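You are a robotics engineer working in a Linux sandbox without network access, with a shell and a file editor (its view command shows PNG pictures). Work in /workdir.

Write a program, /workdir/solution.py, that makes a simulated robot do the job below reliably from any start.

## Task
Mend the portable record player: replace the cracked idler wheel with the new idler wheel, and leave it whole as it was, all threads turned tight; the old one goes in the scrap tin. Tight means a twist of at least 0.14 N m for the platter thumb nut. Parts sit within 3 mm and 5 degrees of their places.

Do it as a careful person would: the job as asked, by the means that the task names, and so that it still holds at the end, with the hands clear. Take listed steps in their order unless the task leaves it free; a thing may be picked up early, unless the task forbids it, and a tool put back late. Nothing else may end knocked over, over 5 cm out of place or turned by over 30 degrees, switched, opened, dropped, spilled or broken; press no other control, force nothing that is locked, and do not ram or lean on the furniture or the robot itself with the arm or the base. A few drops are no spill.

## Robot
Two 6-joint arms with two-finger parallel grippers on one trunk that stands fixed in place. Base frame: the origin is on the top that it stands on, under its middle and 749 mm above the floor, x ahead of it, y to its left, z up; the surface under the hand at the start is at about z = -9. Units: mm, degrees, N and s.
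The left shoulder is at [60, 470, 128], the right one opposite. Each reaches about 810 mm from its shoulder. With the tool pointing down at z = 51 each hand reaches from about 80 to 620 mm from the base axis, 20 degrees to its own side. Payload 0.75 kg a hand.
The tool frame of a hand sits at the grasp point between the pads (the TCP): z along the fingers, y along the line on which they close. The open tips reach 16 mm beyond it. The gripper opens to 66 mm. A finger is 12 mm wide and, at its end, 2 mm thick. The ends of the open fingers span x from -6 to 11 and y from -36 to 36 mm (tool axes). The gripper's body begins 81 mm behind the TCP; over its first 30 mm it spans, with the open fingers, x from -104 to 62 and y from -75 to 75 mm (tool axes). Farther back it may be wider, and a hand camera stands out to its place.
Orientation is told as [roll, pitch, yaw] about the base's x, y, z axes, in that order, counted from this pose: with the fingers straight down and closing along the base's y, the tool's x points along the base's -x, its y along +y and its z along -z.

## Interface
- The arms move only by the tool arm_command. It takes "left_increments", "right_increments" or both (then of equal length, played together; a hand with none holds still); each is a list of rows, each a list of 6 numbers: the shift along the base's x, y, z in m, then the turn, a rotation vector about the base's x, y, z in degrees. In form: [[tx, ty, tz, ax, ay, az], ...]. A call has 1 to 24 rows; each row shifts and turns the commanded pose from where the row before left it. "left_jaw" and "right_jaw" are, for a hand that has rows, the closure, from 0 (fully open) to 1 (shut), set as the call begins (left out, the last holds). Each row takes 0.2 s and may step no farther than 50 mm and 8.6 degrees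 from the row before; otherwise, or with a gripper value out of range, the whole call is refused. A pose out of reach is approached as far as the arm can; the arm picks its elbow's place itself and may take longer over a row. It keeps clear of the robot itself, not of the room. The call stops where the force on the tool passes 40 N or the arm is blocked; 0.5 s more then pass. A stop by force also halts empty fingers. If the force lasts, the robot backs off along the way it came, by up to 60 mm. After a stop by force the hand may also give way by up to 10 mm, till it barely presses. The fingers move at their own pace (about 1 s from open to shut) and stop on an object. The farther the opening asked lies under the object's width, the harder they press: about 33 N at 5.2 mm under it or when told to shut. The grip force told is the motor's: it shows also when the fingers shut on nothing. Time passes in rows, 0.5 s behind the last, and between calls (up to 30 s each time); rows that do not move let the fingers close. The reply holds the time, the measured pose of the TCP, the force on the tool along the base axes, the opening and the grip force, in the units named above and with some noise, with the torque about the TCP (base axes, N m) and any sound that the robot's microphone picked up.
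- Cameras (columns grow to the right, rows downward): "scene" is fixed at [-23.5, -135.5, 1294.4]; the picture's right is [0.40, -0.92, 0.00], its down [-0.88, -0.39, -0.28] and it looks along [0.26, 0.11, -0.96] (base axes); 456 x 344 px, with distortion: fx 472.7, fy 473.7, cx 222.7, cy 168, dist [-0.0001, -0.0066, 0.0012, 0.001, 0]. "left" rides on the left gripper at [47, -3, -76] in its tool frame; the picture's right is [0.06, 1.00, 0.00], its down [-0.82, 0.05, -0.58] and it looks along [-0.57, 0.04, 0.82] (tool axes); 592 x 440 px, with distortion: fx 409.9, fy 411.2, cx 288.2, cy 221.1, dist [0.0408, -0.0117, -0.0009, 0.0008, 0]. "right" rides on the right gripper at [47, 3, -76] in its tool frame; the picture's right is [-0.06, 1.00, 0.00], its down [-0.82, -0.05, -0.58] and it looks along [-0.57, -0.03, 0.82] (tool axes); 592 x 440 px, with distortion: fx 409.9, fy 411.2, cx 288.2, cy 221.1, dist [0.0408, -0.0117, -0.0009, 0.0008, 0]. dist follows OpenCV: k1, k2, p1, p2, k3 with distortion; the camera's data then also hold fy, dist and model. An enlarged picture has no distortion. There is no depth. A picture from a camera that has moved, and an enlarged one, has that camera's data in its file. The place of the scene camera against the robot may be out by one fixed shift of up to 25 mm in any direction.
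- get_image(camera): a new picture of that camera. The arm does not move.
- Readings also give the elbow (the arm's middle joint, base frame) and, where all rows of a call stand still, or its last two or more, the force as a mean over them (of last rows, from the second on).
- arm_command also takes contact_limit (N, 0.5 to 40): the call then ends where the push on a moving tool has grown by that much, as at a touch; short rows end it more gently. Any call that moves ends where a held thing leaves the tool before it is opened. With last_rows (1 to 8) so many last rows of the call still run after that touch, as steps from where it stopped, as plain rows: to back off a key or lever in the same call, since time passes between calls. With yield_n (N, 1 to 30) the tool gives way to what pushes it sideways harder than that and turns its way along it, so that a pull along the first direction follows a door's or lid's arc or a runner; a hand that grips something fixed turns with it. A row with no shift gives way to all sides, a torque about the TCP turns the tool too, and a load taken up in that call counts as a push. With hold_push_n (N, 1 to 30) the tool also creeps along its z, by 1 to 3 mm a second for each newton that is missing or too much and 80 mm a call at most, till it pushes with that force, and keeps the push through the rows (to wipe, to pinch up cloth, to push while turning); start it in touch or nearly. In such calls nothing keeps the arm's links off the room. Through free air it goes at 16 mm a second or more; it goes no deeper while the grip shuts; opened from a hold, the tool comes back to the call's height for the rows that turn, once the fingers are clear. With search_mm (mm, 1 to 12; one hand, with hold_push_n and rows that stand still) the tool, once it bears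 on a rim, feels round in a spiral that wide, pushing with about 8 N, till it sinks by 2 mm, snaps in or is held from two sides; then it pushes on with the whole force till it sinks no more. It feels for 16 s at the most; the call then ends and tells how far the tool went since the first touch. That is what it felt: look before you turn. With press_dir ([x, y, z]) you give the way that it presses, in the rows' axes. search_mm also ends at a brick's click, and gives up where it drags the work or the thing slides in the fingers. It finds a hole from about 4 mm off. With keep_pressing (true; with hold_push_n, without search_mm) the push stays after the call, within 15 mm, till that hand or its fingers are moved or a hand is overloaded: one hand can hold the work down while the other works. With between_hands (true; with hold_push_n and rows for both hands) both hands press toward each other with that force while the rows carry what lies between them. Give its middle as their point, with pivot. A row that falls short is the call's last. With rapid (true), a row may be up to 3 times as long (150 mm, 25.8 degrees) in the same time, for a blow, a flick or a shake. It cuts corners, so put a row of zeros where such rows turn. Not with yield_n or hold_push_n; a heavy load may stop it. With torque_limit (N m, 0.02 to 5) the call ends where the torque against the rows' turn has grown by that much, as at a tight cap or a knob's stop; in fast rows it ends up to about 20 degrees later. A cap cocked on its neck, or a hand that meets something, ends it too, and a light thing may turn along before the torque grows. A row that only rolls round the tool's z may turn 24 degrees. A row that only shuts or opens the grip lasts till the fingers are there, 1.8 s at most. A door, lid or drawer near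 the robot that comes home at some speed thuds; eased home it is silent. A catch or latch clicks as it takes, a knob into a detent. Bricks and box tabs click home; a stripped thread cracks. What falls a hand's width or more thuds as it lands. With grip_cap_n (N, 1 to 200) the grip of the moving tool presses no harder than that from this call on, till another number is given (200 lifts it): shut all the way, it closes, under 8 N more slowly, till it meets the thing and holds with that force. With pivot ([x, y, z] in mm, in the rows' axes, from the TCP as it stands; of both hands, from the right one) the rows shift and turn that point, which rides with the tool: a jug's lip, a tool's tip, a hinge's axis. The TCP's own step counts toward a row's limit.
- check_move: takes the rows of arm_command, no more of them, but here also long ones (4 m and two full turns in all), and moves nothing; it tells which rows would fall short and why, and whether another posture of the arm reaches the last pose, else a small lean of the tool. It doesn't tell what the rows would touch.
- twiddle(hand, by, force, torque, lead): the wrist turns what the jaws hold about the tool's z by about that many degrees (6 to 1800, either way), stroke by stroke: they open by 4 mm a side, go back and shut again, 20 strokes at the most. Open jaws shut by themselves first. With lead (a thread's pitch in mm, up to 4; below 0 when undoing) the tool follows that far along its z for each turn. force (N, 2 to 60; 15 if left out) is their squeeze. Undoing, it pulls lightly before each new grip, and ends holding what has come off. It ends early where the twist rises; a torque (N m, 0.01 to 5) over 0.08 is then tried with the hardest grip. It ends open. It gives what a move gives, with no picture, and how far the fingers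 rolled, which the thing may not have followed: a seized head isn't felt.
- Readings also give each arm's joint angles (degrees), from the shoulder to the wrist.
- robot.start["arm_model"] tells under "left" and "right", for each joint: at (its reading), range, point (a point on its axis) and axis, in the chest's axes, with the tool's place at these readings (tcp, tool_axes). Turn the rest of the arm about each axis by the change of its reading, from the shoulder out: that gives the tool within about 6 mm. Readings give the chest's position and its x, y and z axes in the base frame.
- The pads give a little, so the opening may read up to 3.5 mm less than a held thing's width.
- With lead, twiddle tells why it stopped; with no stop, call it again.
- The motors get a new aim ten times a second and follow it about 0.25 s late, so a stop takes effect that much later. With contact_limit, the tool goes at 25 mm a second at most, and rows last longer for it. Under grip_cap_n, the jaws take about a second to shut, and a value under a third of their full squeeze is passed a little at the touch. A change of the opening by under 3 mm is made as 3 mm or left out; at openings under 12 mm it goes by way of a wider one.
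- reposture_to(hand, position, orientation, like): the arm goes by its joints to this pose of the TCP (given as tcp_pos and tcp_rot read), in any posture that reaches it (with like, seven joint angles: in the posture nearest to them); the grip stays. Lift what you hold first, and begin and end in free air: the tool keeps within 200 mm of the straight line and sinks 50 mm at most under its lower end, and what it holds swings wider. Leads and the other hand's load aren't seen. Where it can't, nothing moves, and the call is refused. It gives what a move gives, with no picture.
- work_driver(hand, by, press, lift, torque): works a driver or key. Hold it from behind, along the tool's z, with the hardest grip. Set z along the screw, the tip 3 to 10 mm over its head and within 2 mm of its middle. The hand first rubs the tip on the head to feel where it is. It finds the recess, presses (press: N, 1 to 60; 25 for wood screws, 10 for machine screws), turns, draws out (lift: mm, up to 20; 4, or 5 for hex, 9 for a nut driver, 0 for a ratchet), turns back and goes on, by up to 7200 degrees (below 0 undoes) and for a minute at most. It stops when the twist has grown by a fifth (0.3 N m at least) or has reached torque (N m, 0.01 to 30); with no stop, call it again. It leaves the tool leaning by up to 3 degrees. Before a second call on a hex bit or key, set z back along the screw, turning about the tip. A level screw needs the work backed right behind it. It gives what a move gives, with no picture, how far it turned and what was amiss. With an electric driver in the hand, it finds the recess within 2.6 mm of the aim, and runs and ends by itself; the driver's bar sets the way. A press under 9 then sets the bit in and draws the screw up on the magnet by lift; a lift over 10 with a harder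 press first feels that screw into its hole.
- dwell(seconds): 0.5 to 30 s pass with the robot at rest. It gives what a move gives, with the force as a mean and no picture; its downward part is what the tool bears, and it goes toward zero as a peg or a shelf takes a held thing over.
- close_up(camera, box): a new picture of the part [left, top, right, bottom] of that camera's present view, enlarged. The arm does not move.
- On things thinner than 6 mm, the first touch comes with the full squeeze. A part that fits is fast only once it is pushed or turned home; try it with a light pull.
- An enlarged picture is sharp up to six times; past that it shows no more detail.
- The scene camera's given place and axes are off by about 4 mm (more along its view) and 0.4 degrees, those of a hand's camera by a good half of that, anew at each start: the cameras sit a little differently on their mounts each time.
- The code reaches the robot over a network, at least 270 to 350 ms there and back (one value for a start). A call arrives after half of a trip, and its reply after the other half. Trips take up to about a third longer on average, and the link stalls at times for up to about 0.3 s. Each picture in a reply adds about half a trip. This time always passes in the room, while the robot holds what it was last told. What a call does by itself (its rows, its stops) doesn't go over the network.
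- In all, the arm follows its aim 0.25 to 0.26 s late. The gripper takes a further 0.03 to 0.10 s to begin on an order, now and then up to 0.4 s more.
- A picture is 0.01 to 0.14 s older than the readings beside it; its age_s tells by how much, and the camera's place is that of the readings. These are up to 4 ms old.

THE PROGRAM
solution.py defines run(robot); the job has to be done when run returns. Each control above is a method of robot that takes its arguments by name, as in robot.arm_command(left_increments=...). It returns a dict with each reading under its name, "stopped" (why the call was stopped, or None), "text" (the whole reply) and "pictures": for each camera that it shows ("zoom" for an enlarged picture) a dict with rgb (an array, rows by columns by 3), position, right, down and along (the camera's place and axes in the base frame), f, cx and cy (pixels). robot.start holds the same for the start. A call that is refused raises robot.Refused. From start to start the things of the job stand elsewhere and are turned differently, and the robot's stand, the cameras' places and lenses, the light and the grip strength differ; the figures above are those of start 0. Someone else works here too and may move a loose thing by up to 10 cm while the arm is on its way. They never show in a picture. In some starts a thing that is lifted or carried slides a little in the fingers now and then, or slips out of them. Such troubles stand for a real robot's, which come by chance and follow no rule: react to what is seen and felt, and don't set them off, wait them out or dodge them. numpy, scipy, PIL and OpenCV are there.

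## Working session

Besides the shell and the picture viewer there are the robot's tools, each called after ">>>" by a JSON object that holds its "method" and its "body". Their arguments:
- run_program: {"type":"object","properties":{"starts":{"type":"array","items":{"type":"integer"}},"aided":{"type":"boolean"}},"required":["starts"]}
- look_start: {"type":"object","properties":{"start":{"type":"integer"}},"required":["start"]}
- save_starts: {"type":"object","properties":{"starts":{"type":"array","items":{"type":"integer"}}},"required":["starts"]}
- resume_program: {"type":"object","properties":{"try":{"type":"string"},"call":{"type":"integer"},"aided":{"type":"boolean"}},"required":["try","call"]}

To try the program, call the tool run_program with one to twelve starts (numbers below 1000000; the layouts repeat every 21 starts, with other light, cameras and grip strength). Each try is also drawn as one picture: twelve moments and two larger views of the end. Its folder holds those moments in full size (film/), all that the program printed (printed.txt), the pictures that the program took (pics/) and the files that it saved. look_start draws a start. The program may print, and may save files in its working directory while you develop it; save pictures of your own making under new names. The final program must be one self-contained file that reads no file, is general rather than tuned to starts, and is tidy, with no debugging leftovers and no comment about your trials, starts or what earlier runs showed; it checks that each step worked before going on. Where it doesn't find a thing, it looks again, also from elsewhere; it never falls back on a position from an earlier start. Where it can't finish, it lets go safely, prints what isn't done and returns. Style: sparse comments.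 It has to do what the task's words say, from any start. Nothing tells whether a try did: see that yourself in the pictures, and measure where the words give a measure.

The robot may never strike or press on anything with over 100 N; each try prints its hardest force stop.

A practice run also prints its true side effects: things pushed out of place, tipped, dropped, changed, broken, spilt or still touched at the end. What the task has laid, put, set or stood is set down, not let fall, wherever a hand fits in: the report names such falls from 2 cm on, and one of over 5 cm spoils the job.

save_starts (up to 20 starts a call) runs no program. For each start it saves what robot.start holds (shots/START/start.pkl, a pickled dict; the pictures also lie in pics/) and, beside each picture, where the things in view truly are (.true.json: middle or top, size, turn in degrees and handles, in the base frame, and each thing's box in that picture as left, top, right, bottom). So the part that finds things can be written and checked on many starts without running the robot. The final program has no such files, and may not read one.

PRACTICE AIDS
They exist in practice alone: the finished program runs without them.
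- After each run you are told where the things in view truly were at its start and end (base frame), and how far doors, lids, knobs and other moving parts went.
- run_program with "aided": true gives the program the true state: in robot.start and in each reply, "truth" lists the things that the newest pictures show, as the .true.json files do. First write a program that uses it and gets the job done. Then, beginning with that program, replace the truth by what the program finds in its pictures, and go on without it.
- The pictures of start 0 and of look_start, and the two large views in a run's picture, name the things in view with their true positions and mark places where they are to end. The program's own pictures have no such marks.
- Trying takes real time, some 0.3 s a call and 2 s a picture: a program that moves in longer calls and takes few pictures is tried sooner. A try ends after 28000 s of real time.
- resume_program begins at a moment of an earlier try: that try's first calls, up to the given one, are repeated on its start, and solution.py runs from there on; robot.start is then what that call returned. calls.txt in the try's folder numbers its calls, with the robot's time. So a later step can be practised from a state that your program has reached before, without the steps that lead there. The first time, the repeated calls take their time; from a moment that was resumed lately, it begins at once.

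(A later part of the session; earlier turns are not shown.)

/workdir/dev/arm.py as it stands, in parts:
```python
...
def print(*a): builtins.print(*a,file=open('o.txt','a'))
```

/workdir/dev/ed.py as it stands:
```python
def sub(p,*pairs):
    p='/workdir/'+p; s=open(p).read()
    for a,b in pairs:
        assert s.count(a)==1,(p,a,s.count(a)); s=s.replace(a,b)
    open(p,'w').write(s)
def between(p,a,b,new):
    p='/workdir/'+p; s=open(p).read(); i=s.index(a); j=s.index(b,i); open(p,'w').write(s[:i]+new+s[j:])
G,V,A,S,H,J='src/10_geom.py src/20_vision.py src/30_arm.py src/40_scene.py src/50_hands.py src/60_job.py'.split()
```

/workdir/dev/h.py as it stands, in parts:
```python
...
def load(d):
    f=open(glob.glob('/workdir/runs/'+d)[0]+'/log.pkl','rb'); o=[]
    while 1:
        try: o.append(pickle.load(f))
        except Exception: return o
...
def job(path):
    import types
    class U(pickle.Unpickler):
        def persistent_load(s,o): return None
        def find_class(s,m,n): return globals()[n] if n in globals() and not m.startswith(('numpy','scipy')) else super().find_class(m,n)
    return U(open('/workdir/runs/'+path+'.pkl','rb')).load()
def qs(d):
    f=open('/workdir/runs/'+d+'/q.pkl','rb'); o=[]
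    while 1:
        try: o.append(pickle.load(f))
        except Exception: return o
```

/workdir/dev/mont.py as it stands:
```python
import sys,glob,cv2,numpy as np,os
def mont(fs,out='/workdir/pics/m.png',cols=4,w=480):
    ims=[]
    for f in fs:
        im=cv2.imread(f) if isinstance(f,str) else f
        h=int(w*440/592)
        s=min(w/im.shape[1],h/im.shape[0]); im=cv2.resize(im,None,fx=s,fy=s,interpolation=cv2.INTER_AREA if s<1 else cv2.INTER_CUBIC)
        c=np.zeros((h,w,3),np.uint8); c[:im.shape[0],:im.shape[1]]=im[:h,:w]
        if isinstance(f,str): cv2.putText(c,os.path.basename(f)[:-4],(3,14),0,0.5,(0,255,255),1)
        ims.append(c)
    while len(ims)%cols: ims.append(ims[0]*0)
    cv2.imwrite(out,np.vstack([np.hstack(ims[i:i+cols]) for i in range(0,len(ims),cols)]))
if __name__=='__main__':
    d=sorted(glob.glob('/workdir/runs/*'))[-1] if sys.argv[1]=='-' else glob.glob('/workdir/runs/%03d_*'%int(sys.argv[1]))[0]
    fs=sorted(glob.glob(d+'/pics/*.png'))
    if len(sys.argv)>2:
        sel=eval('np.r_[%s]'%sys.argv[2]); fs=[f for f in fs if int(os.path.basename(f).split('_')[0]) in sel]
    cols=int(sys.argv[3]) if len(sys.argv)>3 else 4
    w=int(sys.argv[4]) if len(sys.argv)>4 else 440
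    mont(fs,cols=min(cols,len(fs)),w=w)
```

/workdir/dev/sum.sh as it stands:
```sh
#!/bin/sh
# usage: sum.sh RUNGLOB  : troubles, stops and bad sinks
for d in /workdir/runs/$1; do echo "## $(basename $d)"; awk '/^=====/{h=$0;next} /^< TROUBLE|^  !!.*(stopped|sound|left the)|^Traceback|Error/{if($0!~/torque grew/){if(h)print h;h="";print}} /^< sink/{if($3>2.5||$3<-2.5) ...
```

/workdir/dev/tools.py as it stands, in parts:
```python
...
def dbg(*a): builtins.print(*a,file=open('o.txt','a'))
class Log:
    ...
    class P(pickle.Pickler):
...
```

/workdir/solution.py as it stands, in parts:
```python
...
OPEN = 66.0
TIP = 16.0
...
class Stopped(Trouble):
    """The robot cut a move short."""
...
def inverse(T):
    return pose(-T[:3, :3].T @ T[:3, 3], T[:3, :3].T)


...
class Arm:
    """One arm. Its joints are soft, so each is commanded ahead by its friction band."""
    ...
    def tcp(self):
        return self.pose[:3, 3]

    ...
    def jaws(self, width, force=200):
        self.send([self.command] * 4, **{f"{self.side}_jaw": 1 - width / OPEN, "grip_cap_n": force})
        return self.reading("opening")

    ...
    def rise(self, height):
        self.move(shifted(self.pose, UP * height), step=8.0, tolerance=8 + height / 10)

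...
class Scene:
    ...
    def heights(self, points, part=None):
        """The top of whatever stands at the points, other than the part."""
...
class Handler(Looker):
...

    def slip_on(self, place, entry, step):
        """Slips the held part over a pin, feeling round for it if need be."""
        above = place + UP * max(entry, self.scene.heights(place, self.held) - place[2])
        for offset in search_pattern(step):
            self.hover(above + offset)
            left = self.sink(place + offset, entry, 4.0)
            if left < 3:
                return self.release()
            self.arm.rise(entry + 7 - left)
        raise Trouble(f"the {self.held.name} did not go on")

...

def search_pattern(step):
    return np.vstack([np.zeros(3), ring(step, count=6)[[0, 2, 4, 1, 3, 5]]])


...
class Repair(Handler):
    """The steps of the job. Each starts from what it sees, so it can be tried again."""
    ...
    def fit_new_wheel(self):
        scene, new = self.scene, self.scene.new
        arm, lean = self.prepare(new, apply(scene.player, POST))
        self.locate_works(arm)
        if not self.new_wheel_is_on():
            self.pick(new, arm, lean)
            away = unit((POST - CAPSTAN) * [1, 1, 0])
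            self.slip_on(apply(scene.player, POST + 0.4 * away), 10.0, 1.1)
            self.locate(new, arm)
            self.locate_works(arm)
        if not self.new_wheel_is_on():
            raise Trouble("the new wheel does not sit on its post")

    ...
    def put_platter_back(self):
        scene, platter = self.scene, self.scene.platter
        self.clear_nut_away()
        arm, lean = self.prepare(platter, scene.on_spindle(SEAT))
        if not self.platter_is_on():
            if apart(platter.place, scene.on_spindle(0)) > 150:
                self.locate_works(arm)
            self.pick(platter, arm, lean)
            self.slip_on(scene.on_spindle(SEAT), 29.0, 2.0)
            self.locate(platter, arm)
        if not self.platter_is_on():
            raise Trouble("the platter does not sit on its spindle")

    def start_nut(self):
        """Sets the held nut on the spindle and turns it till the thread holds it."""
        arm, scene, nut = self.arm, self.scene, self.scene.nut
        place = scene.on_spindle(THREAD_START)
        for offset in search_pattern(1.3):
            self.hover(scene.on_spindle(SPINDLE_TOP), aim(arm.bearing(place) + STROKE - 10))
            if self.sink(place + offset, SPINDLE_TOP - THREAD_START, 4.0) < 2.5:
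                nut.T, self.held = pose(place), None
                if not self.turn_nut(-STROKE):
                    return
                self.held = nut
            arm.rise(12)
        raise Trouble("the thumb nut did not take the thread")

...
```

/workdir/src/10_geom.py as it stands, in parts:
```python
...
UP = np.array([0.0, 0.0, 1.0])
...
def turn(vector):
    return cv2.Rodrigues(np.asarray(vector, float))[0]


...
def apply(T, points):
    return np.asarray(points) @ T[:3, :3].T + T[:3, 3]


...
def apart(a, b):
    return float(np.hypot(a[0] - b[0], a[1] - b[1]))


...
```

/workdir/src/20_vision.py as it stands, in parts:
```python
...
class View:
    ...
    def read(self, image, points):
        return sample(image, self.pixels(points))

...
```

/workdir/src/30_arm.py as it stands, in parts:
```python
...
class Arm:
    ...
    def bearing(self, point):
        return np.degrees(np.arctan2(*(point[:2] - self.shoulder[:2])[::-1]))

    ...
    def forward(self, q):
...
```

```bash
cd /workdir && cat > dev/g1.py <<'E'
exec(open('/workdir/dev/h.py').read())
w=job('025_start118/k9'); arm=w.arms[0]
rows=[]
for n,side,q,c,F,load,g,k,M in qs('025_start118'):
    if side!='left': continue
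    J=arm.forward(q)[1]; J=np.vstack([J[:3]/1000,J[3:]/300])
    tau=-J.T@np.r_[F,M]
    rows.append((n,np.degrees(c-q),tau,load,np.degrees(q)))
E=np.array([r[1] for r in rows]); Tq=np.array([r[2] for r in rows])
X=np.c_[E,np.ones(len(E))]
K=np.linalg.lstsq(X,Tq,rcond=None)[0]; print(K.T); print((X@K-Tq).std(0),Tq.std(0))
last=None
for r in rows[:75]:
    print(r[0],r[3],r[1],r[2],r[4]-last if last is not None else '');last=r[4]
E
python3 dev/g1.py; sh dev/sum.sh '025_*'
```

```text
[[ 1.09  0.09 -0.21  0.95 -0.03 -0.13  0.07]
 [-1.94  0.83  3.36 -2.5   1.39 -0.24  1.9 ]
 [-1.89 -0.96  5.84 -3.51  2.88  0.1   0.81]
 [ 0.39 -0.01  0.03  0.45 -0.04  0.06 -0.02]
 [-0.79 -1.33  2.73 -1.49  1.56  0.12 -0.65]
 [-0.04 -0.   -0.01  0.04 -0.04  0.13 -0.01]]
[0.34 1.24 2.05 0.12 1.21 0.04] [0.4  1.88 3.08 0.13 1.93 0.06]
3 0.0 [ 0.28 -0.22 -0.91  0.07  0.41 -0.17] [ 0.08 -1.37 -4.65 -0.21 -2.31 -0.01] 
5 0.0 [-0.42 -2.08  0.74  0.08 -0.55  0.01] [-0.32  0.17  4.04 -0.08  2.2  -0.03] [-23.35 -17.68  20.91   0.36  -3.35  -0.18]
7 0.0 [ 0.16  0.22 -1.59 -0.14  0.44 -0.25] [ 0.4  -1.48 -5.09 -0.07 -3.04 -0.04] [ 15.74  28.8  -39.1   -0.17  10.64   0.25]
9 0.0 [-0.34 -2.33  0.08  0.14  0.28 -0.25] [-0.34  0.21  4.3  -0.2   2.46 -0.06] [-15.78 -14.4   37.44   0.09 -23.48   0.02]
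10 0.0 [-0.09 -2.14 -0.29  0.03  0.47  0.04] [-0.38  0.21  4.19 -0.01  2.33  0.  ] [-0.24 -0.19  0.37  0.11 -0.19 -0.29]
12 0.0 [ 0.03 -1.53  0.01  0.06  0.07  0.11] [-0.3   0.45  3.45  0.05  1.74  0.04] [-0.1   0.04  0.28 -0.03 -0.82 -0.05]
13 0.0 [ 0.1  -1.04  0.03  0.09 -0.05  0.22] [-0.06  0.93  2.99  0.13  1.19  0.07] [ 0.   -0.11  0.6  -0.03 -0.89 -0.04]
14 0.0 [ 0.16 -0.82  0.27  0.11 -0.11  0.25] [0.09 1.14 2.47 0.17 0.74 0.04] [ 0.02  0.03  0.12 -0.02 -0.55  0.05]
15 0.0 [ 0.23 -0.82  0.17  0.01 -0.    0.25] [0.4  1.38 2.95 0.31 0.94 0.03] [ 0.    0.06  0.58  0.1  -0.63  0.07]
16 0.0 [ 0.32 -0.34  0.23  0.04 -0.15  0.29] [0.15 1.88 2.56 0.21 0.51 0.03] [-0.04 -0.04  0.35 -0.03 -0.72  0.  ]
17 0.0 [ 0.16  0.01  0.09  0.08 -0.06  0.07] [0.   1.82 1.82 0.06 0.04 0.03] [ 0.23  0.07  0.6  -0.04 -0.96  0.3 ]
18 0.0 [ 0.1  -0.04  0.06  0.12  0.01 -0.06] [0.26 2.19 2.27 0.21 0.17 0.04] [-0.    0.54  0.39 -0.03 -0.93  0.06]
19 0.0 [ 0.05 -0.19  0.17  0.03  0.05 -0.09] [-0.09  2.13  2.4  -0.04  0.3  -0.03] [-0.01  0.65  0.24  0.09 -0.89 -0.03]
20 0.0 [-0.04 -0.07  0.16  0.05 -0.05 -0.21] [-0.32  1.67  1.78 -0.21  0.11 -0.05] [ 0.01  0.13  0.32 -0.02 -0.44  0.04]
21 0.0 [ 0.06 -0.03  0.08  0.06 -0.11 -0.13] [-0.37  1.93  2.08 -0.16  0.21 -0.04] [-0.18  0.2   0.21 -0.01 -0.32 -0.16]
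22 0.0 [ 0.07 -0.16  0.14  0.07 -0.23 -0.13] [ 0.26  1.69  1.46  0.13 -0.13 -0.01] [ 0.04  0.39 -0.05 -0.   -0.13  0.05]
23 0.0 [ 0.09 -0.28  0.07  0.07 -0.15 -0.11] [ 0.19  1.77  1.88 -0.06  0.11 -0.06] [-0.02  0.12  0.07 -0.   -0.09 -0.01]
25 0.3 [ 0.14 -2.28 -0.86 -0.22  0.11  0.55] [-0.29 -3.47 -2.69 -0.11  0.27  0.02] [-0.05 -4.83 -3.79  0.29  9.01 -0.66]
26 0.3 [-0.1  -1.95 -1.46  0.04  0.52 -0.02] [-0.14 -3.06 -2.64 -0.04  0.25  0.04] [ 0.24 -5.51 -8.22 -0.28 13.96  0.34]
27 0.3 [ 0.07 -0.66 -0.72  0.05  0.1  -0.1 ] [ 0.27 -4.09 -6.59  0.03 -3.79  0.  ] [ 15.56  34.67 -50.22  -0.3   15.69   0.1 ]
29 0.3 [-0.22 -3.72  0.69  0.18 -0.4   0.18] [-0.42  0.05  5.38  0.08  4.84  0.01] [-0.04  0.19  0.72  0.28 -1.41  0.23]
30 0.3 [-0.2  -3.34  0.43  0.18 -0.51  0.06] [-1.11 -0.16  5.09 -0.2   4.49  0.04] [-0.07 -0.67  3.34 -0.   -2.67  0.06]
31 0.3 [-0.11 -3.06 -0.14  0.19 -0.13  0.02] [-0.82  0.31  5.49 -0.09  4.58  0.03] [-0.08 -0.04  0.54 -0.01 -0.59  0.05]
32 0.3 [-0.05 -2.85 -0.51  0.19  0.03  0.08] [-0.11 -1.34  3.25  0.14  3.61  0.01] [-0.    0.    0.02 -0.   -0.02  0.  ]
33 0.3 [ 0.01 -2.65 -0.86  0.19  0.18  0.14] [ 0.06 -2.76 -0.04  0.12  1.39  0.05] [0. 0. 0. 0. 0. 0.]
34 0.3 [ 0.08 -2.48 -1.05  0.19  0.19  0.02] [-0.06 -4.86 -3.99 -0.04 -0.84  0.02] [-0.    0.04 -0.16 -0.    0.13  0.19]
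35 0.3 [ 0.14 -2.31 -0.93  0.2   0.19  0.08] [ 0.25 -4.42 -3.93  0.08 -1.02  0.01] [ 0.    0.01 -0.44 -0.01  0.13 -0.  ]
36 0.3 [ 0.07 -2.39 -0.33  0.2  -0.33  0.01] [ 0.38 -3.79 -3.91  0.11 -1.52  0.02] [ 0.14  0.09 -0.18 -0.    0.11  0.13]
37 0.3 [ 0.02 -2.34 -0.08  0.21 -0.33 -0.05] [-0.36 -0.39  2.06 -0.05  1.86 -0.01] [ 0.01 -0.11  0.23 -0.01 -0.42  0.03]
38 0.3 [-0.02 -2.51  0.44  0.23 -0.48 -0.11] [ 0.02  0.86  4.52  0.22  3.44 -0.01] [ 0.01  0.02  0.13 -0.01 -0.34  0.02]
39 0.3 [-0.03 -2.77 -0.05  0.21 -0.22 -0.06] [-0.06 -0.    4.62  0.16  3.93  0.02] [-0.02 -0.02  1.34  0.02 -0.83 -0.08]
40 0.3 [-0.07 -2.57 -0.05  0.22 -0.12 -0.13] [-0.17  0.27  4.35  0.13  3.55  0.04] [ 0.02 -0.09  0.19 -0.02 -0.4   0.04]
41 0.3 [-0.11 -2.64  0.23  0.22 -0.33 -0.18] [-0.16  0.43  4.3   0.11  3.4   0.02] [ 0.    0.08  0.1  -0.   -0.18  0.01]
42 0.3 [-0.13 -2.7   0.1   0.22 -0.24 -0.22] [-0.49 -0.32  4.01 -0.01  3.51  0.02] [-0.02  0.02  0.57  0.   -0.5   0.01]
43 0.3 [-0.15 -2.6  -0.24  0.12 -0.1  -0.25] [-0.42 -0.24  4.19  0.02  3.66  0.02] [-0.01 -0.05  0.63  0.1  -0.49  0.  ]
44 0.3 [-0.07 -2.35 -0.38 -0.08 -0.09 -0.06] [-0.48  0.59  4.74  0.04  3.64  0.04] [-0.13 -0.07  0.2   0.2  -0.26 -0.24]
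45 0.3 [-0.04 -2.26 -0.13 -0.07 -0.33 -0.13] [-0.77 -0.17  2.87 -0.15  2.42 -0.02] [-0.04  0.09 -0.17 -0.01 -0.02  0.07]
46 0.3 [-0.06 -2.22 -0.08 -0.07 -0.31 -0.07] [-0.58  0.15  3.57 -0.08  2.85  0.02] [ 0.04  0.01  0.25 -0.   -0.36 -0.05]
47 0.3 [-0.03 -2.18  0.01 -0.16 -0.34 -0.05] [-0.19  0.44  3.93 -0.01  2.98 -0.  ] [-0.04 -0.02  0.27  0.1  -0.35 -0.04]
48 0.3 [-0.03 -2.1  -0.04 -0.16 -0.27 -0.07] [-0.05  0.58  3.75  0.05  2.76  0.01] [-0.   -0.09  0.45 -0.01 -0.45  0.02]
49 0.3 [-0.07 -2.12  0.1  -0.15 -0.39 -0.12] [-0.47  0.29  3.5  -0.14  2.68 -0.  ] [ 0.03  0.05  0.2  -0.   -0.25  0.04]
50 0.3 [-0.07 -2.11  0.26 -0.15 -0.57 -0.13] [0.28 0.2  2.79 0.18 2.13 0.03] [-0.02  0.    0.19 -0.   -0.19 -0.01]
51 0.3 [-0.09 -2.05 -0.15 -0.14 -0.22 -0.19] [-0.28  0.52  3.96 -0.03  2.96  0.  ] [ 0.01 -0.02  0.73 -0.01 -0.71  0.04]
52 0.3 [-0.1  -1.9  -0.01 -0.13 -0.3  -0.21] [-0.27 -0.23  2.5  -0.05  2.06 -0.02] [-0.   -0.01  0.03 -0.01 -0.21  0.01]
53 0.3 [-0.1  -1.88 -0.12 -0.13 -0.22 -0.23] [-0.54  0.48  3.28 -0.16  2.36 -0.  ] [-0.01  0.01  0.43 -0.   -0.44  0.01]
54 0.3 [-0.07 -1.82  0.06 -0.13 -0.45 -0.22] [-0.46  1.05  3.41 -0.07  2.17  0.04] [-0.03  0.03  0.07  0.   -0.1  -0.02]
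55 0.3 [-0.06 -1.71  0.01 -0.12 -0.41 -0.22] [-0.71  0.69  2.65 -0.16  1.71  0.01] [ 0.   -0.03  0.31 -0.01 -0.38  0.02]
56 0.3 [-0.05 -1.66  0.3  -0.12 -0.75 -0.21] [-0.54  1.26  2.78 -0.05  1.49  0.04] [ 0.01  0.02 -0.03 -0.    0.01  0.01]
57 0.3 [-0.01 -1.61  0.08 -0.22 -0.47 -0.09] [0.03 1.24 3.29 0.02 1.96 0.01] [-0.02  0.02  0.49  0.1  -0.62 -0.12]
58 0.3 [-0.05 -1.49  0.05 -0.21 -0.46 -0.14] [-0.41  2.66  3.4  -0.13  1.29 -0.01] [ 0.04 -0.06  0.31 -0.01 -0.35  0.05]
59 0.3 [-0.06 -1.43  0.32 -0.21 -0.8  -0.15] [-0.57  2.7   3.36 -0.16  1.2   0.03] [-0.01  0.01 -0.02  0.    0.01 -0.01]
60 0.3 [-0.08 -1.25  0.36 -0.2  -0.82 -0.2 ] [-1.32  5.69  5.74 -0.29  1.83  0.02] [ 0.02 -0.11  0.23 -0.01 -0.32  0.03]
61 0.3 [-0.04 -1.69 -0.25  0.1  -0.01 -0.06] [0.4  0.68 1.36 0.25 0.83 0.04] [ 0.04  0.   -0.   -0.1   0.01  0.06]
62 0.0 [-0.08 -1.54 -0.55 -0.11  0.06  0.04] [ 0.4  -2.61 -3.18 -0.   -1.2  -0.02] [ 0.04 -0.15  0.3   0.21 -0.07 -0.1 ]
63 0.0 [-0.06 -2.51 -1.45 -0.14  0.76  0.31] [ 0.11 -2.96 -1.75 -0.09  0.2   0.01] [-0.02 -0.87 -3.56  0.04  4.74 -0.02]
64 0.0 [-0.04 -2.56 -1.1   0.07  0.44 -0.09] [-0.2  -3.19 -1.81 -0.04  0.1  -0.03] [-0.02  0.05 -0.36 -0.21  0.33  0.4 ]
65 0.0 [ 0.3  -2.13 -1.31 -0.26  0.7   0.18] [-0.2  -2.6  -2.02 -0.24 -0.09 -0.03] [ 0.07 -8.67 -0.   -0.37 11.45 -1.06]
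67 0.0 [ 0.06 -2.01 -0.25 -0.08 -0.15 -0.17] [ 0.2   0.06  4.3   0.3   2.74 -0.02] [  8.26 -12.66  31.68  -0.19 -18.9    0.85]
69 0.0 [-0.16 -0.07 -1.38  0.13  0.72  0.39] [ 0.16 -2.22 -5.41 -0.02 -3.27  0.02] [ -8.18  12.59 -31.37   0.2   18.77  -0.56]
71 0.0 [-0.01 -2.83  0.96 -0.17 -0.69 -0.06] [-0.47  0.18  4.46 -0.16  2.89 -0.  ] [  8.21  -8.04  28.41  -0.11 -20.27   0.45]
72 0.0 [-0.06 -2.75  0.68 -0.05 -0.4  -0.16] [0.21 0.17 3.94 0.11 2.74 0.02] [ 0.06 -0.08  0.28 -0.11 -0.29  0.1 ]
74 0.0 [-0.15 -2.51  0.46 -0.02 -0.3   0.06] [-0.68  0.53  4.67 -0.05  2.77  0.04] [ 0.02 -0.03  1.62 -0.04 -1.71 -0.28]
75 0.0 [-0.07 -2.14  0.43 -0.11 -0.42  0.24] [-0.5   0.47  4.6  -0.03  2.74  0.01] [-0.17 -0.05  0.47  0.09 -0.64 -0.26]
76 0.0 [ 0.03 -1.82  0.25 -0.09 -0.26  0.28] [-0.1   0.5   4.    0.11  2.29 -0.  ] [-0.08  0.03  0.59 -0.02 -0.92 -0.03]
77 0.0 [ 0.11 -1.46  0.22 -0.07 -0.39  0.33] [-0.09  1.15  3.91  0.15  1.92  0.03] [-0.01 -0.03  0.44 -0.02 -0.62  0.03]
78 0.0 [ 0.16 -1.11  0.22 -0.05 -0.34  0.43] [-0.38  1.25  3.37 -0.01  1.5   0.01] [ 0.04  0.02  0.38 -0.02 -0.8  -0.01]
79 0.0 [ 0.21 -0.81  0.43 -0.03 -0.55  0.35] [0.28 1.04 2.4  0.25 0.92 0.04] [ 0.02 -0.02  0.3  -0.02 -0.57  0.15]
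80 0.0 [ 0.21 -0.58  0.27 -0.12 -0.43  0.33] [-0.46  1.8   2.69 -0.09  0.75  0.03] [ 0.06 -0.    0.74  0.08 -0.94  0.08]
81 0.0 [ 0.16 -0.27  0.29 -0.09 -0.46  0.25] [0.14 1.83 2.29 0.15 0.45 0.02] [ 0.04 -0.01  0.37 -0.02 -0.65  0.08]
82 0.0 [ 0.13 -0.11  0.08 -0.08 -0.41  0.2 ] [0.35 2.07 2.29 0.27 0.34 0.04] [-0.01 -0.01  0.48 -0.01 -0.46  0.02]
83 0.0 [ 0.04  0.02  0.01 -0.06 -0.27  0.07] [0.05 1.86 1.98 0.13 0.24 0.05] [ 0.07  0.11  0.13 -0.02 -0.44  0.1 ]
84 0.0 [-0.04  0.03 -0.08 -0.05 -0.09 -0.04] [-0.27  2.2   2.08 -0.03  0.17  0.01] [ 0.01  0.12  0.25 -0.01 -0.48  0.04]
85 0.0 [-0.11 -0.2   0.09 -0.05 -0.24 -0.1 ] [-0.12  1.27  0.53 -0.02 -0.42 -0.01] [-0.    0.22 -0.16  0.01  0.14 -0.01]
86 0.0 [-0.13 -0.28  0.04 -0.05 -0.2  -0.12] [ 0.02  0.58 -0.57 -0.02 -0.77 -0.01] [-0.05  0.03  0.11  0.   -0.05 -0.05]
87 0.0 [-0.15 -0.31  0.08  0.17 -0.22 -0.23] [ 0.26  1.13 -0.01  0.08 -0.62 -0.02] [ 0.02  0.04 -0.05 -0.22  0.02  0.11]
## 025_start118
```

```bash
cd /workdir && cat > dev/g2.py <<'E'
exec(open('/workdir/dev/h.py').read())
import re
out={}
for d in sorted(sum([glob.glob('/workdir/runs/'+g) for g in sys.argv[1:]],[])):
    d=os.path.basename(d); ks=sorted(glob.glob('/workdir/runs/%s/k[1-9].pkl'%d))
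    w=job(d+'/'+os.path.basename(ks[0])[:-4]); arms={a.side:a for a in w.arms}
    Q={r[0]:r for r in qs(d)}; cur=None; first=None
    for l in open('/workdir/runs/%s/o.txt'%d):
        if l.startswith('< hold'): name=l[7:l.index('[')].strip(); hold=np.array(l[l.index('[')+1:l.index(']')].split(),float)
        if l.startswith('> pick'): first=None
        m=re.match(r'> sink \[(.*)\] ([\d.]+) 4',l)
        if m:
            cur=(np.array(m[1].split(),float),float(m[2]),[])
            if first is None: first=cur[0]
        elif cur and re.match(r'\d+ [lr] ',l):
            r=Q[int(l.split()[0])]; a=arms[r[1]]; T=a.forward(r[2]+a.offset)[0]; cur[2].append(apply(T,hold)); b=np.radians(a.bearing(first))
        elif cur and l.startswith('< sink'):
            R=turn(UP*b); P=(np.array(cur[2])-first)@R; left=float(l.split()[2])
            i=np.argmax(P[:,2]<max(cur[1],left)+0.7)
            out.setdefault(name,[]).append('%s r%3d aim %s at entry %s end %s left %5.1f n %d'%(d,apart(first,a.shoulder),((cur[0]-first)@R)[:2].round(1),P[i,:2].round(1),P[-1,:2].round(1),left,len(P))); cur=None
for k,v in out.items(): print(k); print('\n'.join(v))
E
python3 dev/g2.py '023_*' '024_*'
```

```text
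new wheel
023_start107 r384 aim [0. 0.] at entry [-1.3 -0.2] end [-0.7 -0.6] left  10.1 n 10
023_start107 r384 aim [0.8 0.8] at entry [1.  1.9] end [1.3 0.8] left   9.8 n 9
023_start107 r384 aim [-1.1  0.4] at entry [-1.   0.8] end [0.2 0.3] left   9.0 n 12
023_start107 r384 aim [ 0.3 -1. ] at entry [-0.4 -1.1] end [ 0.7 -1. ] left  10.2 n 13
023_start107 r384 aim [-0.3  1.1] at entry [0.5 1.8] end [1.1 1. ] left   0.5 n 19
023_start108 r635 aim [0. 0.] at entry [-1.8  0.4] end [ 0.3 -0.4] left  -0.7 n 12
023_start110 r646 aim [0. 0.] at entry [0.8 0.4] end [ 0.1 -0.5] left  -1.7 n 16
023_start112 r353 aim [0. 0.] at entry [-0.4 -0.4] end [ 0.4 -0.1] left  -0.1 n 12
023_start113 r604 aim [0. 0.] at entry [ 0.3 -0.1] end [0.5 0.1] left  -0.2 n 12
023_start115 r547 aim [0. 0.] at entry [ 0.2 -0.6] end [ 0.1 -0.3] left  -0.4 n 11
023_start116 r628 aim [0. 0.] at entry [0.3 0.3] end [ 0.2 -0.1] left  -0.8 n 15
023_start117 r373 aim [0. 0.] at entry [-0.7  0.3] end [0.4 0. ] left  -0.6 n 16
023_start123 r664 aim [0. 0.] at entry [0.7 0. ] end [ 0.4 -0.5] left  -0.5 n 16
023_start124 r542 aim [0. 0.] at entry [-0.6 -0.4] end [ 0.2 -0.3] left  -0.3 n 15
024_start105 r388 aim [0. 0.] at entry [0.1 0.6] end [0.5 0.1] left  -0.1 n 17
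024_start106 r588 aim [0. 0.] at entry [ 0.6 -1. ] end [ 1.3 -0.6] left   8.4 n 8
024_start106 r588 aim [ 0.5 -1. ] at entry [ 1.3 -0.7] end [ 1.2 -0.5] left  -1.2 n 19
024_start109 r673 aim [0. 0.] at entry [ 1.2 -0.4] end [ 1.  -0.1] left   0.1 n 21
024_start111 r635 aim [0. 0.] at entry [0.2 0.5] end [ 1.7 -0.4] left  -0.4 n 25
024_start114 r524 aim [0. 0.] at entry [ 0.4 -0. ] end [0. 0.] left   0.2 n 11
024_start118 r598 aim [0. 0.] at entry [ 0.9 -0. ] end [ 0.8 -0.2] left  -0.2 n 10
024_start119 r609 aim [0. 0.] at entry [-0.3  0.1] end [ 0.7 -0.5] left  -0.8 n 14
024_start120 r585 aim [0. 0.] at entry [ 0.5 -0.2] end [ 0.8 -0.3] left  -0.8 n 17
024_start121 r628 aim [0. 0.] at entry [-0.1  0.1] end [ 1.  -0.1] left   0.5 n 21
024_start122 r396 aim [0. 0.] at entry [ 0.6 -0.4] end [-0.5 -0.4] left   9.6 n 8
024_start122 r396 aim [0.7 0.8] at entry [1.2 0.6] end [0.2 0.7] left   9.2 n 12
024_start122 r396 aim [-1.1  0.3] at entry [-0.9  0.5] end [-0.4  0.3] left   0.1 n 18
024_start124 r541 aim [0. 0.] at entry [-0.1 -0.5] end [ 0.3 -0.4] left  -0.2 n 11
024_start126 r388 aim [0. 0.] at entry [ 0.4 -0. ] end [1.1 0.2] left   0.0 n 15
platter
023_start107 r439 aim [0. 0.] at entry [3.1 0.6] end [ 0.7 -0.1] left   0.1 n 24
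023_start108 r496 aim [0. 0.] at entry [ 1.7 -1.1] end [1.6 0.3] left   0.4 n 35
023_start110 r451 aim [0. 0.] at entry [-0.3 -0.1] end [0.4 0.2] left   0.1 n 25
023_start112 r406 aim [0. 0.] at entry [-1.   0.6] end [-0.5  0.4] left  23.1 n 13
023_start112 r406 aim [1.3 1.5] at entry [1.9 2.2] end [2.1 1.5] left  28.9 n 15
023_start112 r406 aim [-2.   0.5] at entry [-1.2  0.6] end [ 0.2 -0.2] left   0.5 n 34
023_start113 r553 aim [0. 0.] at entry [ 0.9 -0.2] end [0.6 0.1] left   0.1 n 32
023_start115 r552 aim [0. 0.] at entry [2.3 0.2] end [0.8 0.1] left   0.1 n 25
023_start116 r453 aim [0. 0.] at entry [0. 0.] end [1.5 0.2] left   0.6 n 31
023_start117 r421 aim [0. 0.] at entry [-0.   0.7] end [-0.  -0.2] left   0.0 n 25
023_start123 r472 aim [0. 0.] at entry [ 2.9 -0.8] end [0.4 0.4] left  -0.0 n 25
024_start105 r443 aim [0. 0.] at entry [ 0.7 -0. ] end [0.9 0.2] left   0.3 n 32
024_start106 r556 aim [0. 0.] at entry [ 0.8 -0.1] end [1.1 0. ] left   0.0 n 27
024_start109 r436 aim [0. 0.] at entry [-0.3  0.3] end [-0.3  0.3] left  -0.1 n 24
024_start111 r503 aim [0. 0.] at entry [ 1.6 -0. ] end [1.4 0.1] left  29.5 n 15
024_start111 r503 aim [1.3 1.6] at entry [1.9 1.7] end [2.7 1.8] left  29.7 n 11
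024_start111 r503 aim [-2.   0.3] at entry [-1.8 -0.1] end [ 1.1 -0.1] left  22.9 n 22
024_start111 r503 aim [ 0.7 -1.8] at entry [ 2.5 -1.9] end [ 2.8 -2. ] left  30.2 n 10
024_start111 r503 aim [-0.8  1.9] at entry [0.9 2.3] end [0.7 1.9] left  29.5 n 18
024_start111 r503 aim [-1.3 -1.6] at entry [-0.9 -1.5] end [1.8 0.1] left  27.6 n 16
024_start111 r503 aim [ 2.  -0.3] at entry [ 3.1 -0. ] end [3.2 0.1] left  29.6 n 8
024_start111 r503 aim [0. 0.] at entry [1.8 0.2] end [ 1.  -0.1] left   0.3 n 34
024_start114 r611 aim [0. 0.] at entry [ 0.  -0.1] end [ 2.2 -0.6] left  -0.7 n 33
024_start118 r513 aim [0. 0.] at entry [ 1.3 -1.1] end [ 1.6 -1.2] left  29.5 n 14
024_start118 r513 aim [1.2 1.6] at entry [3.  0.8] end [2.5 1.1] left  29.7 n 10
024_start118 r513 aim [-2.   0.2] at entry [-1.3 -0.5] end [ 0.8 -0.3] left  18.8 n 25
024_start118 r513 aim [ 0.8 -1.8] at entry [ 1.7 -2.2] end [ 1.5 -2.3] left  29.6 n 14
024_start118 r513 aim [-0.9  1.9] at entry [0.3 2.4] end [0.4 2.6] left  29.8 n 15
024_start118 r513 aim [-1.2 -1.6] at entry [-1.6 -2. ] end [ 1.5 -0.2] left  23.4 n 24
024_start118 r513 aim [ 2.  -0.2] at entry [ 3.4 -1.1] end [ 3.7 -1.1] left  30.7 n 11
024_start118 r512 aim [0. 0.] at entry [ 0.2 -0.7] end [ 0.6 -0.1] left   0.4 n 20
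024_start119 r482 aim [0. 0.] at entry [0.1 0.2] end [ 0.8 -0.2] left   0.4 n 31
024_start120 r537 aim [0. 0.] at entry [-0.7  0.8] end [ 0.6 -0.3] left   0.1 n 21
024_start121 r481 aim [0. 0.] at entry [0.5 0.5] end [1.9 0. ] left   0.1 n 33
024_start122 r448 aim [0. 0.] at entry [ 0.3 -0.6] end [-0.4  0.3] left   0.3 n 21
024_start124 r580 aim [0. 0.] at entry [1.6 0.6] end [1.7 0. ] left   0.3 n 37
024_start126 r442 aim [0. 0.] at entry [-1.3 -0.3] end [-0.3  0.2] left  -0.2 n 20
thumb nut
023_start107 r439 aim [0. 0.] at entry [ 0.8 -0.3] end [ 0.4 -0.4] left   1.2 n 8
023_start108 r496 aim [0. 0.] at entry [-0.2 -0.7] end [ 0.3 -1. ] left   0.4 n 14
023_start110 r451 aim [0. 0.] at entry [ 0.2 -0.4] end [ 0.2 -0.6] left   0.3 n 7
023_start112 r406 aim [0. 0.] at entry [0.3 0.1] end [-0.5 -0.5] left   0.3 n 6
023_start113 r553 aim [0. 0.] at entry [-0.3  0.3] end [1.  0.1] left   0.4 n 16
023_start115 r550 aim [0. 0.] at entry [ 0.9 -0.3] end [ 0.1 -0.6] left   0.3 n 16
023_start116 r453 aim [0. 0.] at entry [-0.1  0.1] end [ 0.4 -0.9] left   0.7 n 12
023_start117 r421 aim [0. 0.] at entry [0.2 0.1] end [0.6 0. ] left  -0.1 n 12
023_start123 r472 aim [0. 0.] at entry [ 1.1 -0.2] end [ 0.4 -0.1] left   0.3 n 8
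024_start105 r443 aim [0. 0.] at entry [ 0.  -0.6] end [ 1.  -0.3] left   0.6 n 8
024_start106 r556 aim [0. 0.] at entry [1.  0.8] end [1.1 0.8] left   3.3 n 3
024_start106 r556 aim [0.7 1.1] at entry [ 0.8 -0.1] end [ 0.5 -0.2] left   0.4 n 4
024_start109 r436 aim [0. 0.] at entry [-0.8 -0.1] end [ 0.2 -0. ] left   0.2 n 6
024_start111 r503 aim [0. 0.] at entry [-0.6 -0.3] end [ 0.9 -0.4] left   0.4 n 11
024_start111 r503 aim [0.8 1. ] at entry [0.9 1.2] end [0.6 0.6] left   3.0 n 15
024_start111 r503 aim [-1.3  0.3] at entry [-1.   0.5] end [-1.2  0.3] left   3.9 n 8
024_start111 r503 aim [ 0.5 -1.2] at entry [ 0.3 -1.1] end [ 0.5 -0.4] left   0.2 n 10
024_start114 r530 aim [0. 0.] at entry [-0.   0.2] end [0.7 0.2] left   0.7 n 7
024_start118 r512 aim [0. 0.] at entry [ 0.8 -0.4] end [ 0.6 -0.1] left   0.4 n 11
024_start119 r482 aim [0. 0.] at entry [-0.  -0.4] end [ 0.3 -0.4] left   0.5 n 6
024_start120 r537 aim [0. 0.] at entry [-0.2 -0.6] end [0.7 0.3] left   0.7 n 12
024_start120 r537 aim [0.8 1.1] at entry [1.2 0.3] end [ 0.3 -0.1] left   0.4 n 9
024_start120 r537 aim [-1.2  0.1] at entry [0.3 0.1] end [0.4 0.3] left  -0.3 n 9
024_start121 r481 aim [0. 0.] at entry [-0.4 -0.8] end [ 0.3 -0.5] left   0.2 n 7
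024_start122 r448 aim [0. 0.] at entry [0.3 0.1] end [ 0.9 -0.2] left   0.2 n 6
024_start124 r541 aim [0. 0.] at entry [ 0.4 -0.4] end [ 0.5 -0.4] left   0.6 n 6
024_start126 r442 aim [0. 0.] at entry [-0.3  0. ] end [-0.3  0.1] left   3.6 n 6
024_start126 r442 aim [0.8 1. ] at entry [ 1.1 -0.5] end [ 0.9 -0.3] left   0.5 n 5
```

```bash
cd /workdir && grep -n -B12 -A22 "!! 455" runs/024_start122/o.txt | cut -c1-180; grep -A24 -B3 "!! 311" runs/024_start126/o.txt | cut -c1-180
```

```text
663-447 l 2 674.4 [265.  204.1  98.5]  qe [-0.11 -0.06  0.34  0.13 -0.52 -0.38] [-0.1, -1.1, 6.6] -0.03 33.9 0.1
664-448 l 1 675.4 [264.5 204.6  95.9]  qe [-0.22 -0.04  0.18  0.13 -0.39 -0.49] [-0.2, -0.7, 5.3] -0.02 33.9 0.0
665-449 l 1 676.4 [264.1 205.2  95.2]  qe [-0.31  0.1   0.09  0.14 -0.53 -0.58] [0.5, -1.8, 5.9] -0.05 33.9 0.3
666-450 l 1 677.4 [264.2 205.2  94. ]  qe [-0.38 -0.   -0.04  0.14 -0.5  -0.66] [-2.8, 1.5, 4.4] 0.02 33.9 0.1
667-451 l 1 678.4 [264.9 205.9  93.3]  qe [-0.31  0.04 -0.23  0.14 -0.45 -0.69] [-3.4, 3.6, 2.9] -0.03 33.9 0.1
668-452 l 4 680.3 [264.9 205.9  93.1]  qe [-0.31  0.02 -0.25  0.14 -0.41 -0.69] [-2.7, 5.6, 2.1] -0.01 24.6 33.3
669-> see_hold 0.2 0.5
670-453 look left
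671-     fit NUT [265.5 205.2  75.2] d [ 0.1  0.5 -0.1] tilt 0.0 share 0.70
672-< hold thumb nut [-0.4  0.2 18. ] [-1.4 -0.1] lean 0 true tilt 0
673-454 l 4 682.4 [263.8 207.5 115.2] err [-1.1  1.8 -0.4] [0.2 0.1 0. ] qe [-0.28 -1.66 -0.98  0.13  0.21 -0.64] [0.4, -2.5, -8.3] -0.02 25.5 1.1
674-> start_nut
675:  !! 455 stopped in row 1 (left hand): the held thing left the tool; the commanded pose is now the measured one
676-456 l 1 684.9 [263.4 208.  124.3] err [ -0.3   0.4 -23.4] [ 0.1 -0.1 -0. ] qe [-0.03 -1.08 -0.24  0.   -0.08 -0.03] [-0.4, 1.3, -2.4] -0.03 0.0 25.6
677-< TROUBLE start_nut the left hand was stopped: stopped in row 1 (left hand): the held thing left the tool; the commanded pose is now the measured one
678-> recover
679-457 look left
680-458 l 1 686.4 [263.7 208.2 124.3]  qe [-0.07 -1.06 -0.24  0.07 -0.03 -0.05] [2.8, -2.1, -0.9] 0.05 0.0 25.8
681-459 l 4 688.0 [263.7 208.2 124.3]  qe [-0.07 -1.06 -0.24  0.07 -0.03 -0.05] [3.0, -3.4, -0.7] -0.01 0.0 25.8
682-460 l 4 689.8 [263.6 208.1 124.3]  qe [-0.03 -1.07 -0.24 -0.04 -0.03  0.03] [5.2, -7.6, 1.7] 0.02 11.9 0.1
683-461 l 4 691.5 [263.8 208.8 153.4] err [ 0.1  0.8 -1. ] [ 0.2  0.2 -0. ] qe [ 0.07 -2.01 -0.68 -0.05  0.17  0.16] [0.7, -0.5, -7.4] 0.0 11.9 0.0
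684-> locate thumb nut left
685-462 l 4 694.9 [264.2 209.2 153.5]  qe [ 0.11 -1.99 -0.68  0.06  0.15  0.17] [2.1, -2.1, 1.9] 0.0 65.5 0.1
686-463 l 2 696.1 [252.  221.9 140.5] err [-1.5  0.5 -1.1] [-0.1  0.  -0.1] qe [ 0.07 -1.57 -0.33  0.11  0.04 -0.21] [7.4, -9.3, 1.4] -0.01 65.5 0.0
687-464 look left
688-     fit NUT [263.7 206.6  73.7] d [-0.  -1.6  0. ] tilt 0.0 share 0.90
689-  located thumb nut [263.7 206.6  65. ] tilt 0.0 true [260.0, 206.0, 80.0] 0
690-> locate platter left
691-465 l 4 698.3 [332.  175.9 211.1] err [-1.3  1.1 -0.5] [ 0.3 -0.1 -0. ] qe [-0.34  0.01 -1.1   0.1   0.37  0.08] [-8.6, 9.2, -4.9] -0.04 65.5 0.1
692-466 look left
693-     fit PLATTER [365.3 140.6  76.7] d [ 0.3 -0.   0.1] tilt 0.0 share 0.99
694-  located platter [365.3 140.6  68.1] tilt 0.0 true [361.0, 140.0, 91.0] 0
695-> pick thumb nut left 0
696-467 l 5 700.7 [263.  207.1 125.5] err [-0.7  0.6  1.8] [0.1 0.1 0.4] qe [ 0.13 -1.66  0.27  0.21 -0.74 -0.17] [8.8, -9.4, 0.4] -0.06 65.5 0.0
697-468 l 4 702.7 [261.8 207.4 124.4]  qe [-0.01 -1.62  0.    0.21 -0.61 -0.1 ] [7.5, -8.1, -1.1] -0.05 33.6 0.1
     fit PLATTER [372.1 325.1   1.4] d [-0.3 -0.1 -0.1] tilt 0.2 share 0.94
< hold platter [ 3.   0.  34.1] [-0.2 -0.2] lean 0 true tilt 0
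310 l 8 497.7 [373.9 324.7  82.5] err [-0.9  0.8  0.5] [0.  0.1 0.1] qe [-0.01 -2.19 -0.79 -0.05  0.16  0.25] [0.2, -0.5, -10.3] 0.04 37.3 33.1
  !! 311 heard: thud / stopped in row 3 (left hand): the held thing left the tool; the commanded pose is now the measured one
312 l 3 500.9 [372.2 325.6 162. ] err [-1.7  0.9  5. ] [-0.1 -0.3 -0. ] qe [-0.   -1.3  -0.24  0.   -0.02 -0.  ] [3.0, -1.9, -1.5] 0.0 0.0 22.9
> recover
313 look left
314 l 1 502.4 [372.  325.7 162. ]  qe [-0.04 -1.26 -0.3  -0.05 -0.04  0.02] [0.8, -1.4, -3.0] 0.03 0.0 22.5
315 l 4 504.0 [372.  325.7 162. ]  qe [-0.03 -1.33 -0.22 -0.06 -0.16  0.02] [0.4, -1.4, -3.5] 0.02 0.0 22.7
316 l 4 505.8 [371.8 325.8 162. ]  qe [-0.03 -1.29 -0.27 -0.06 -0.15  0.02] [1.2, -1.7, -3.5] 0.03 12.0 0.1
317 l 4 507.4 [370.6 326.8 192.6] err [-1.3  1.   0.6] [0.1 0.2 0.1] qe [ 0.03 -1.78 -0.73 -0.05  0.   -0.02] [0.8, 1.3, -6.7] -0.04 12.0 0.1
> locate thumb nut
318 l 4 509.8 [370.9 326.9 194.4]  qe [ 0.05 -1.53 -0.68 -0.03  0.09 -0.  ] [-0.4, 0.6, -7.3] -0.01 65.6 0.1
319 l 7 512.1 [253.2 227.9 136.3] err [2.4 1.4 1. ] [-0.  -0.1  0.4] qe [ 0.65 -0.24  0.33 -0.15 -0.44  0.36] [0.7, -0.1, 5.0] -0.04 65.6 0.0
320 look left
     fit NUT [260.8 213.7  67.4] d [-0.1 -0.   0. ] tilt 0.0 share 0.85
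  located thumb nut [260.8 213.7  65.6] tilt 0.0 true [271.0, 211.0, 74.0] 0
> prepare platter [338.  125.3  69.7]
> locate platter left
321 l 8 515.5 [329.  344.5 137.3] err [-1.1 -0.6  0.6] [-0.1 -0.  -0.4] qe [-0.33 -0.04 -0.75  0.14  0.24 -0.03] [-8.3, 4.0, -3.5] 0.03 65.6 0.1
322 look left
     fit PLATTER [368.7 325.9   1.2] d [-3.3  0.2 -0.5] tilt 0.1 share 0.99
  located platter [368.7 325.9  -0.5] tilt 0.1 true [380.0, 323.0, 17.0] 0
< prepare ('left', 0)
> locate_works left
323 l 7 518.9 [311.2 172.4 146.7] err [-1.1  2.   0. ] [ 0.1 -0.   0.2] qe [ 0.2   0.14 -1.16 -0.12  0.38 -0.45] [-6.4, 8.3, -3.1] 0.03 65.6 0.0
324 look left
     fit COLLAR [337.9 125.3  66.8] d [-0.1  0.   0.1] tilt 0.0 share 1.00
```

```bash
cd /workdir && python3 - <<'E'
exec(open('/workdir/dev/ed.py').read())
s=open('/workdir/'+H).read(); s=s[:s.index("def search_pattern")]+'''def spiral(radius, count=9):
    return [turn(UP * 2.4 * k) @ [radius * k / (count - 1), 0, 0] for k in range(count)]
'''
open('/workdir/'+H,'w').write(s)
sub(H,("def slip_on(self, place, entry, step):","def slip_on(self, place, entry):"),("search_pattern(step)","spiral(2.0)"))
sub(J,("10.0, 1.1)","10.0)"),("29.0, 2.0)","29.0)"),("search_pattern(1.3)","spiral(2.0)"))
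E
sed -i "s/^RESUME=.*/RESUME=None/" dev/x7.py
cat > dev/drop.py <<'E'
# dev only: lets parts go in mid-carry, to exercise the recovery code
def _drops():
    st=dict(job=None,left=None,done=set(),step=None,rng=None)
    at,sd=Repair.attempt,Arm.send
    def attempt(s,step,*a):
        if st['rng'] is None: st['rng']=np.random.default_rng(int(abs(s.robot.start['left_tcp_pos'][0]*10+s.robot.start['right_tcp_pos'][1]*1000)))
        st.update(job=s,left=int(st['rng'].integers(1,DROP_ROWS.get(step.__name__,18))) if st['rng'].random()<DROP_P.get(step.__name__,0) else None)
        return at(s,step,*a)
    def send(s,c,**k):
        w=st['job']
        if w and w.held and st['left'] is not None and getattr(s,'_G',None) is not None:
            if st['left']<=len(c):
                n,st['left']=st['left'],None
                sd(s,c[:n],**k); dbg('  !! DROP stopped',w.held.name,(apply(inverse(w.scene.player)@s.pose,w.hold[:3,3])).round())
                sd(s,[c[min(n,len(c)-1)]*.3+c[n-1]*.7],**{s.side+'_jaw':1-(w.held.width+6)/OPEN})
                if s.tcp[2]-TIP>w.scene.heights(s.tcp,w.held)+max(w.held.height,w.held.pinch+11): s.jaws(0)
                else: s.rise(25); s.jaws(0)
                raise Stopped('dropped '+w.held.name)
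            st['left']-=len(c)
        return sd(s,c,**k)
    Repair.attempt,Arm.send=attempt,send
DROP_P=dict(take_nut_off=.8,take_platter_off=.5,scrap_old_wheel=.7,fit_new_wheel=.7,put_platter_back=.5,put_nut_back=.8)
DROP_ROWS=dict(take_nut_off=8,take_platter_off=18,scrap_old_wheel=18,fit_new_wheel=18,put_platter_back=21,put_nut_back=30)
_drops()
E
cat > dev/mk.sh <<'E'
cd /workdir; (cat src/[0-8]*.py dev/tools.py; for x in "$@"; do cat dev/$x.py; done) > solution.py; python3 -m py_compile solution.py; rm -rf __pycache__
E
sh dev/mk.sh x7 drop
```

```text
(no output)
```

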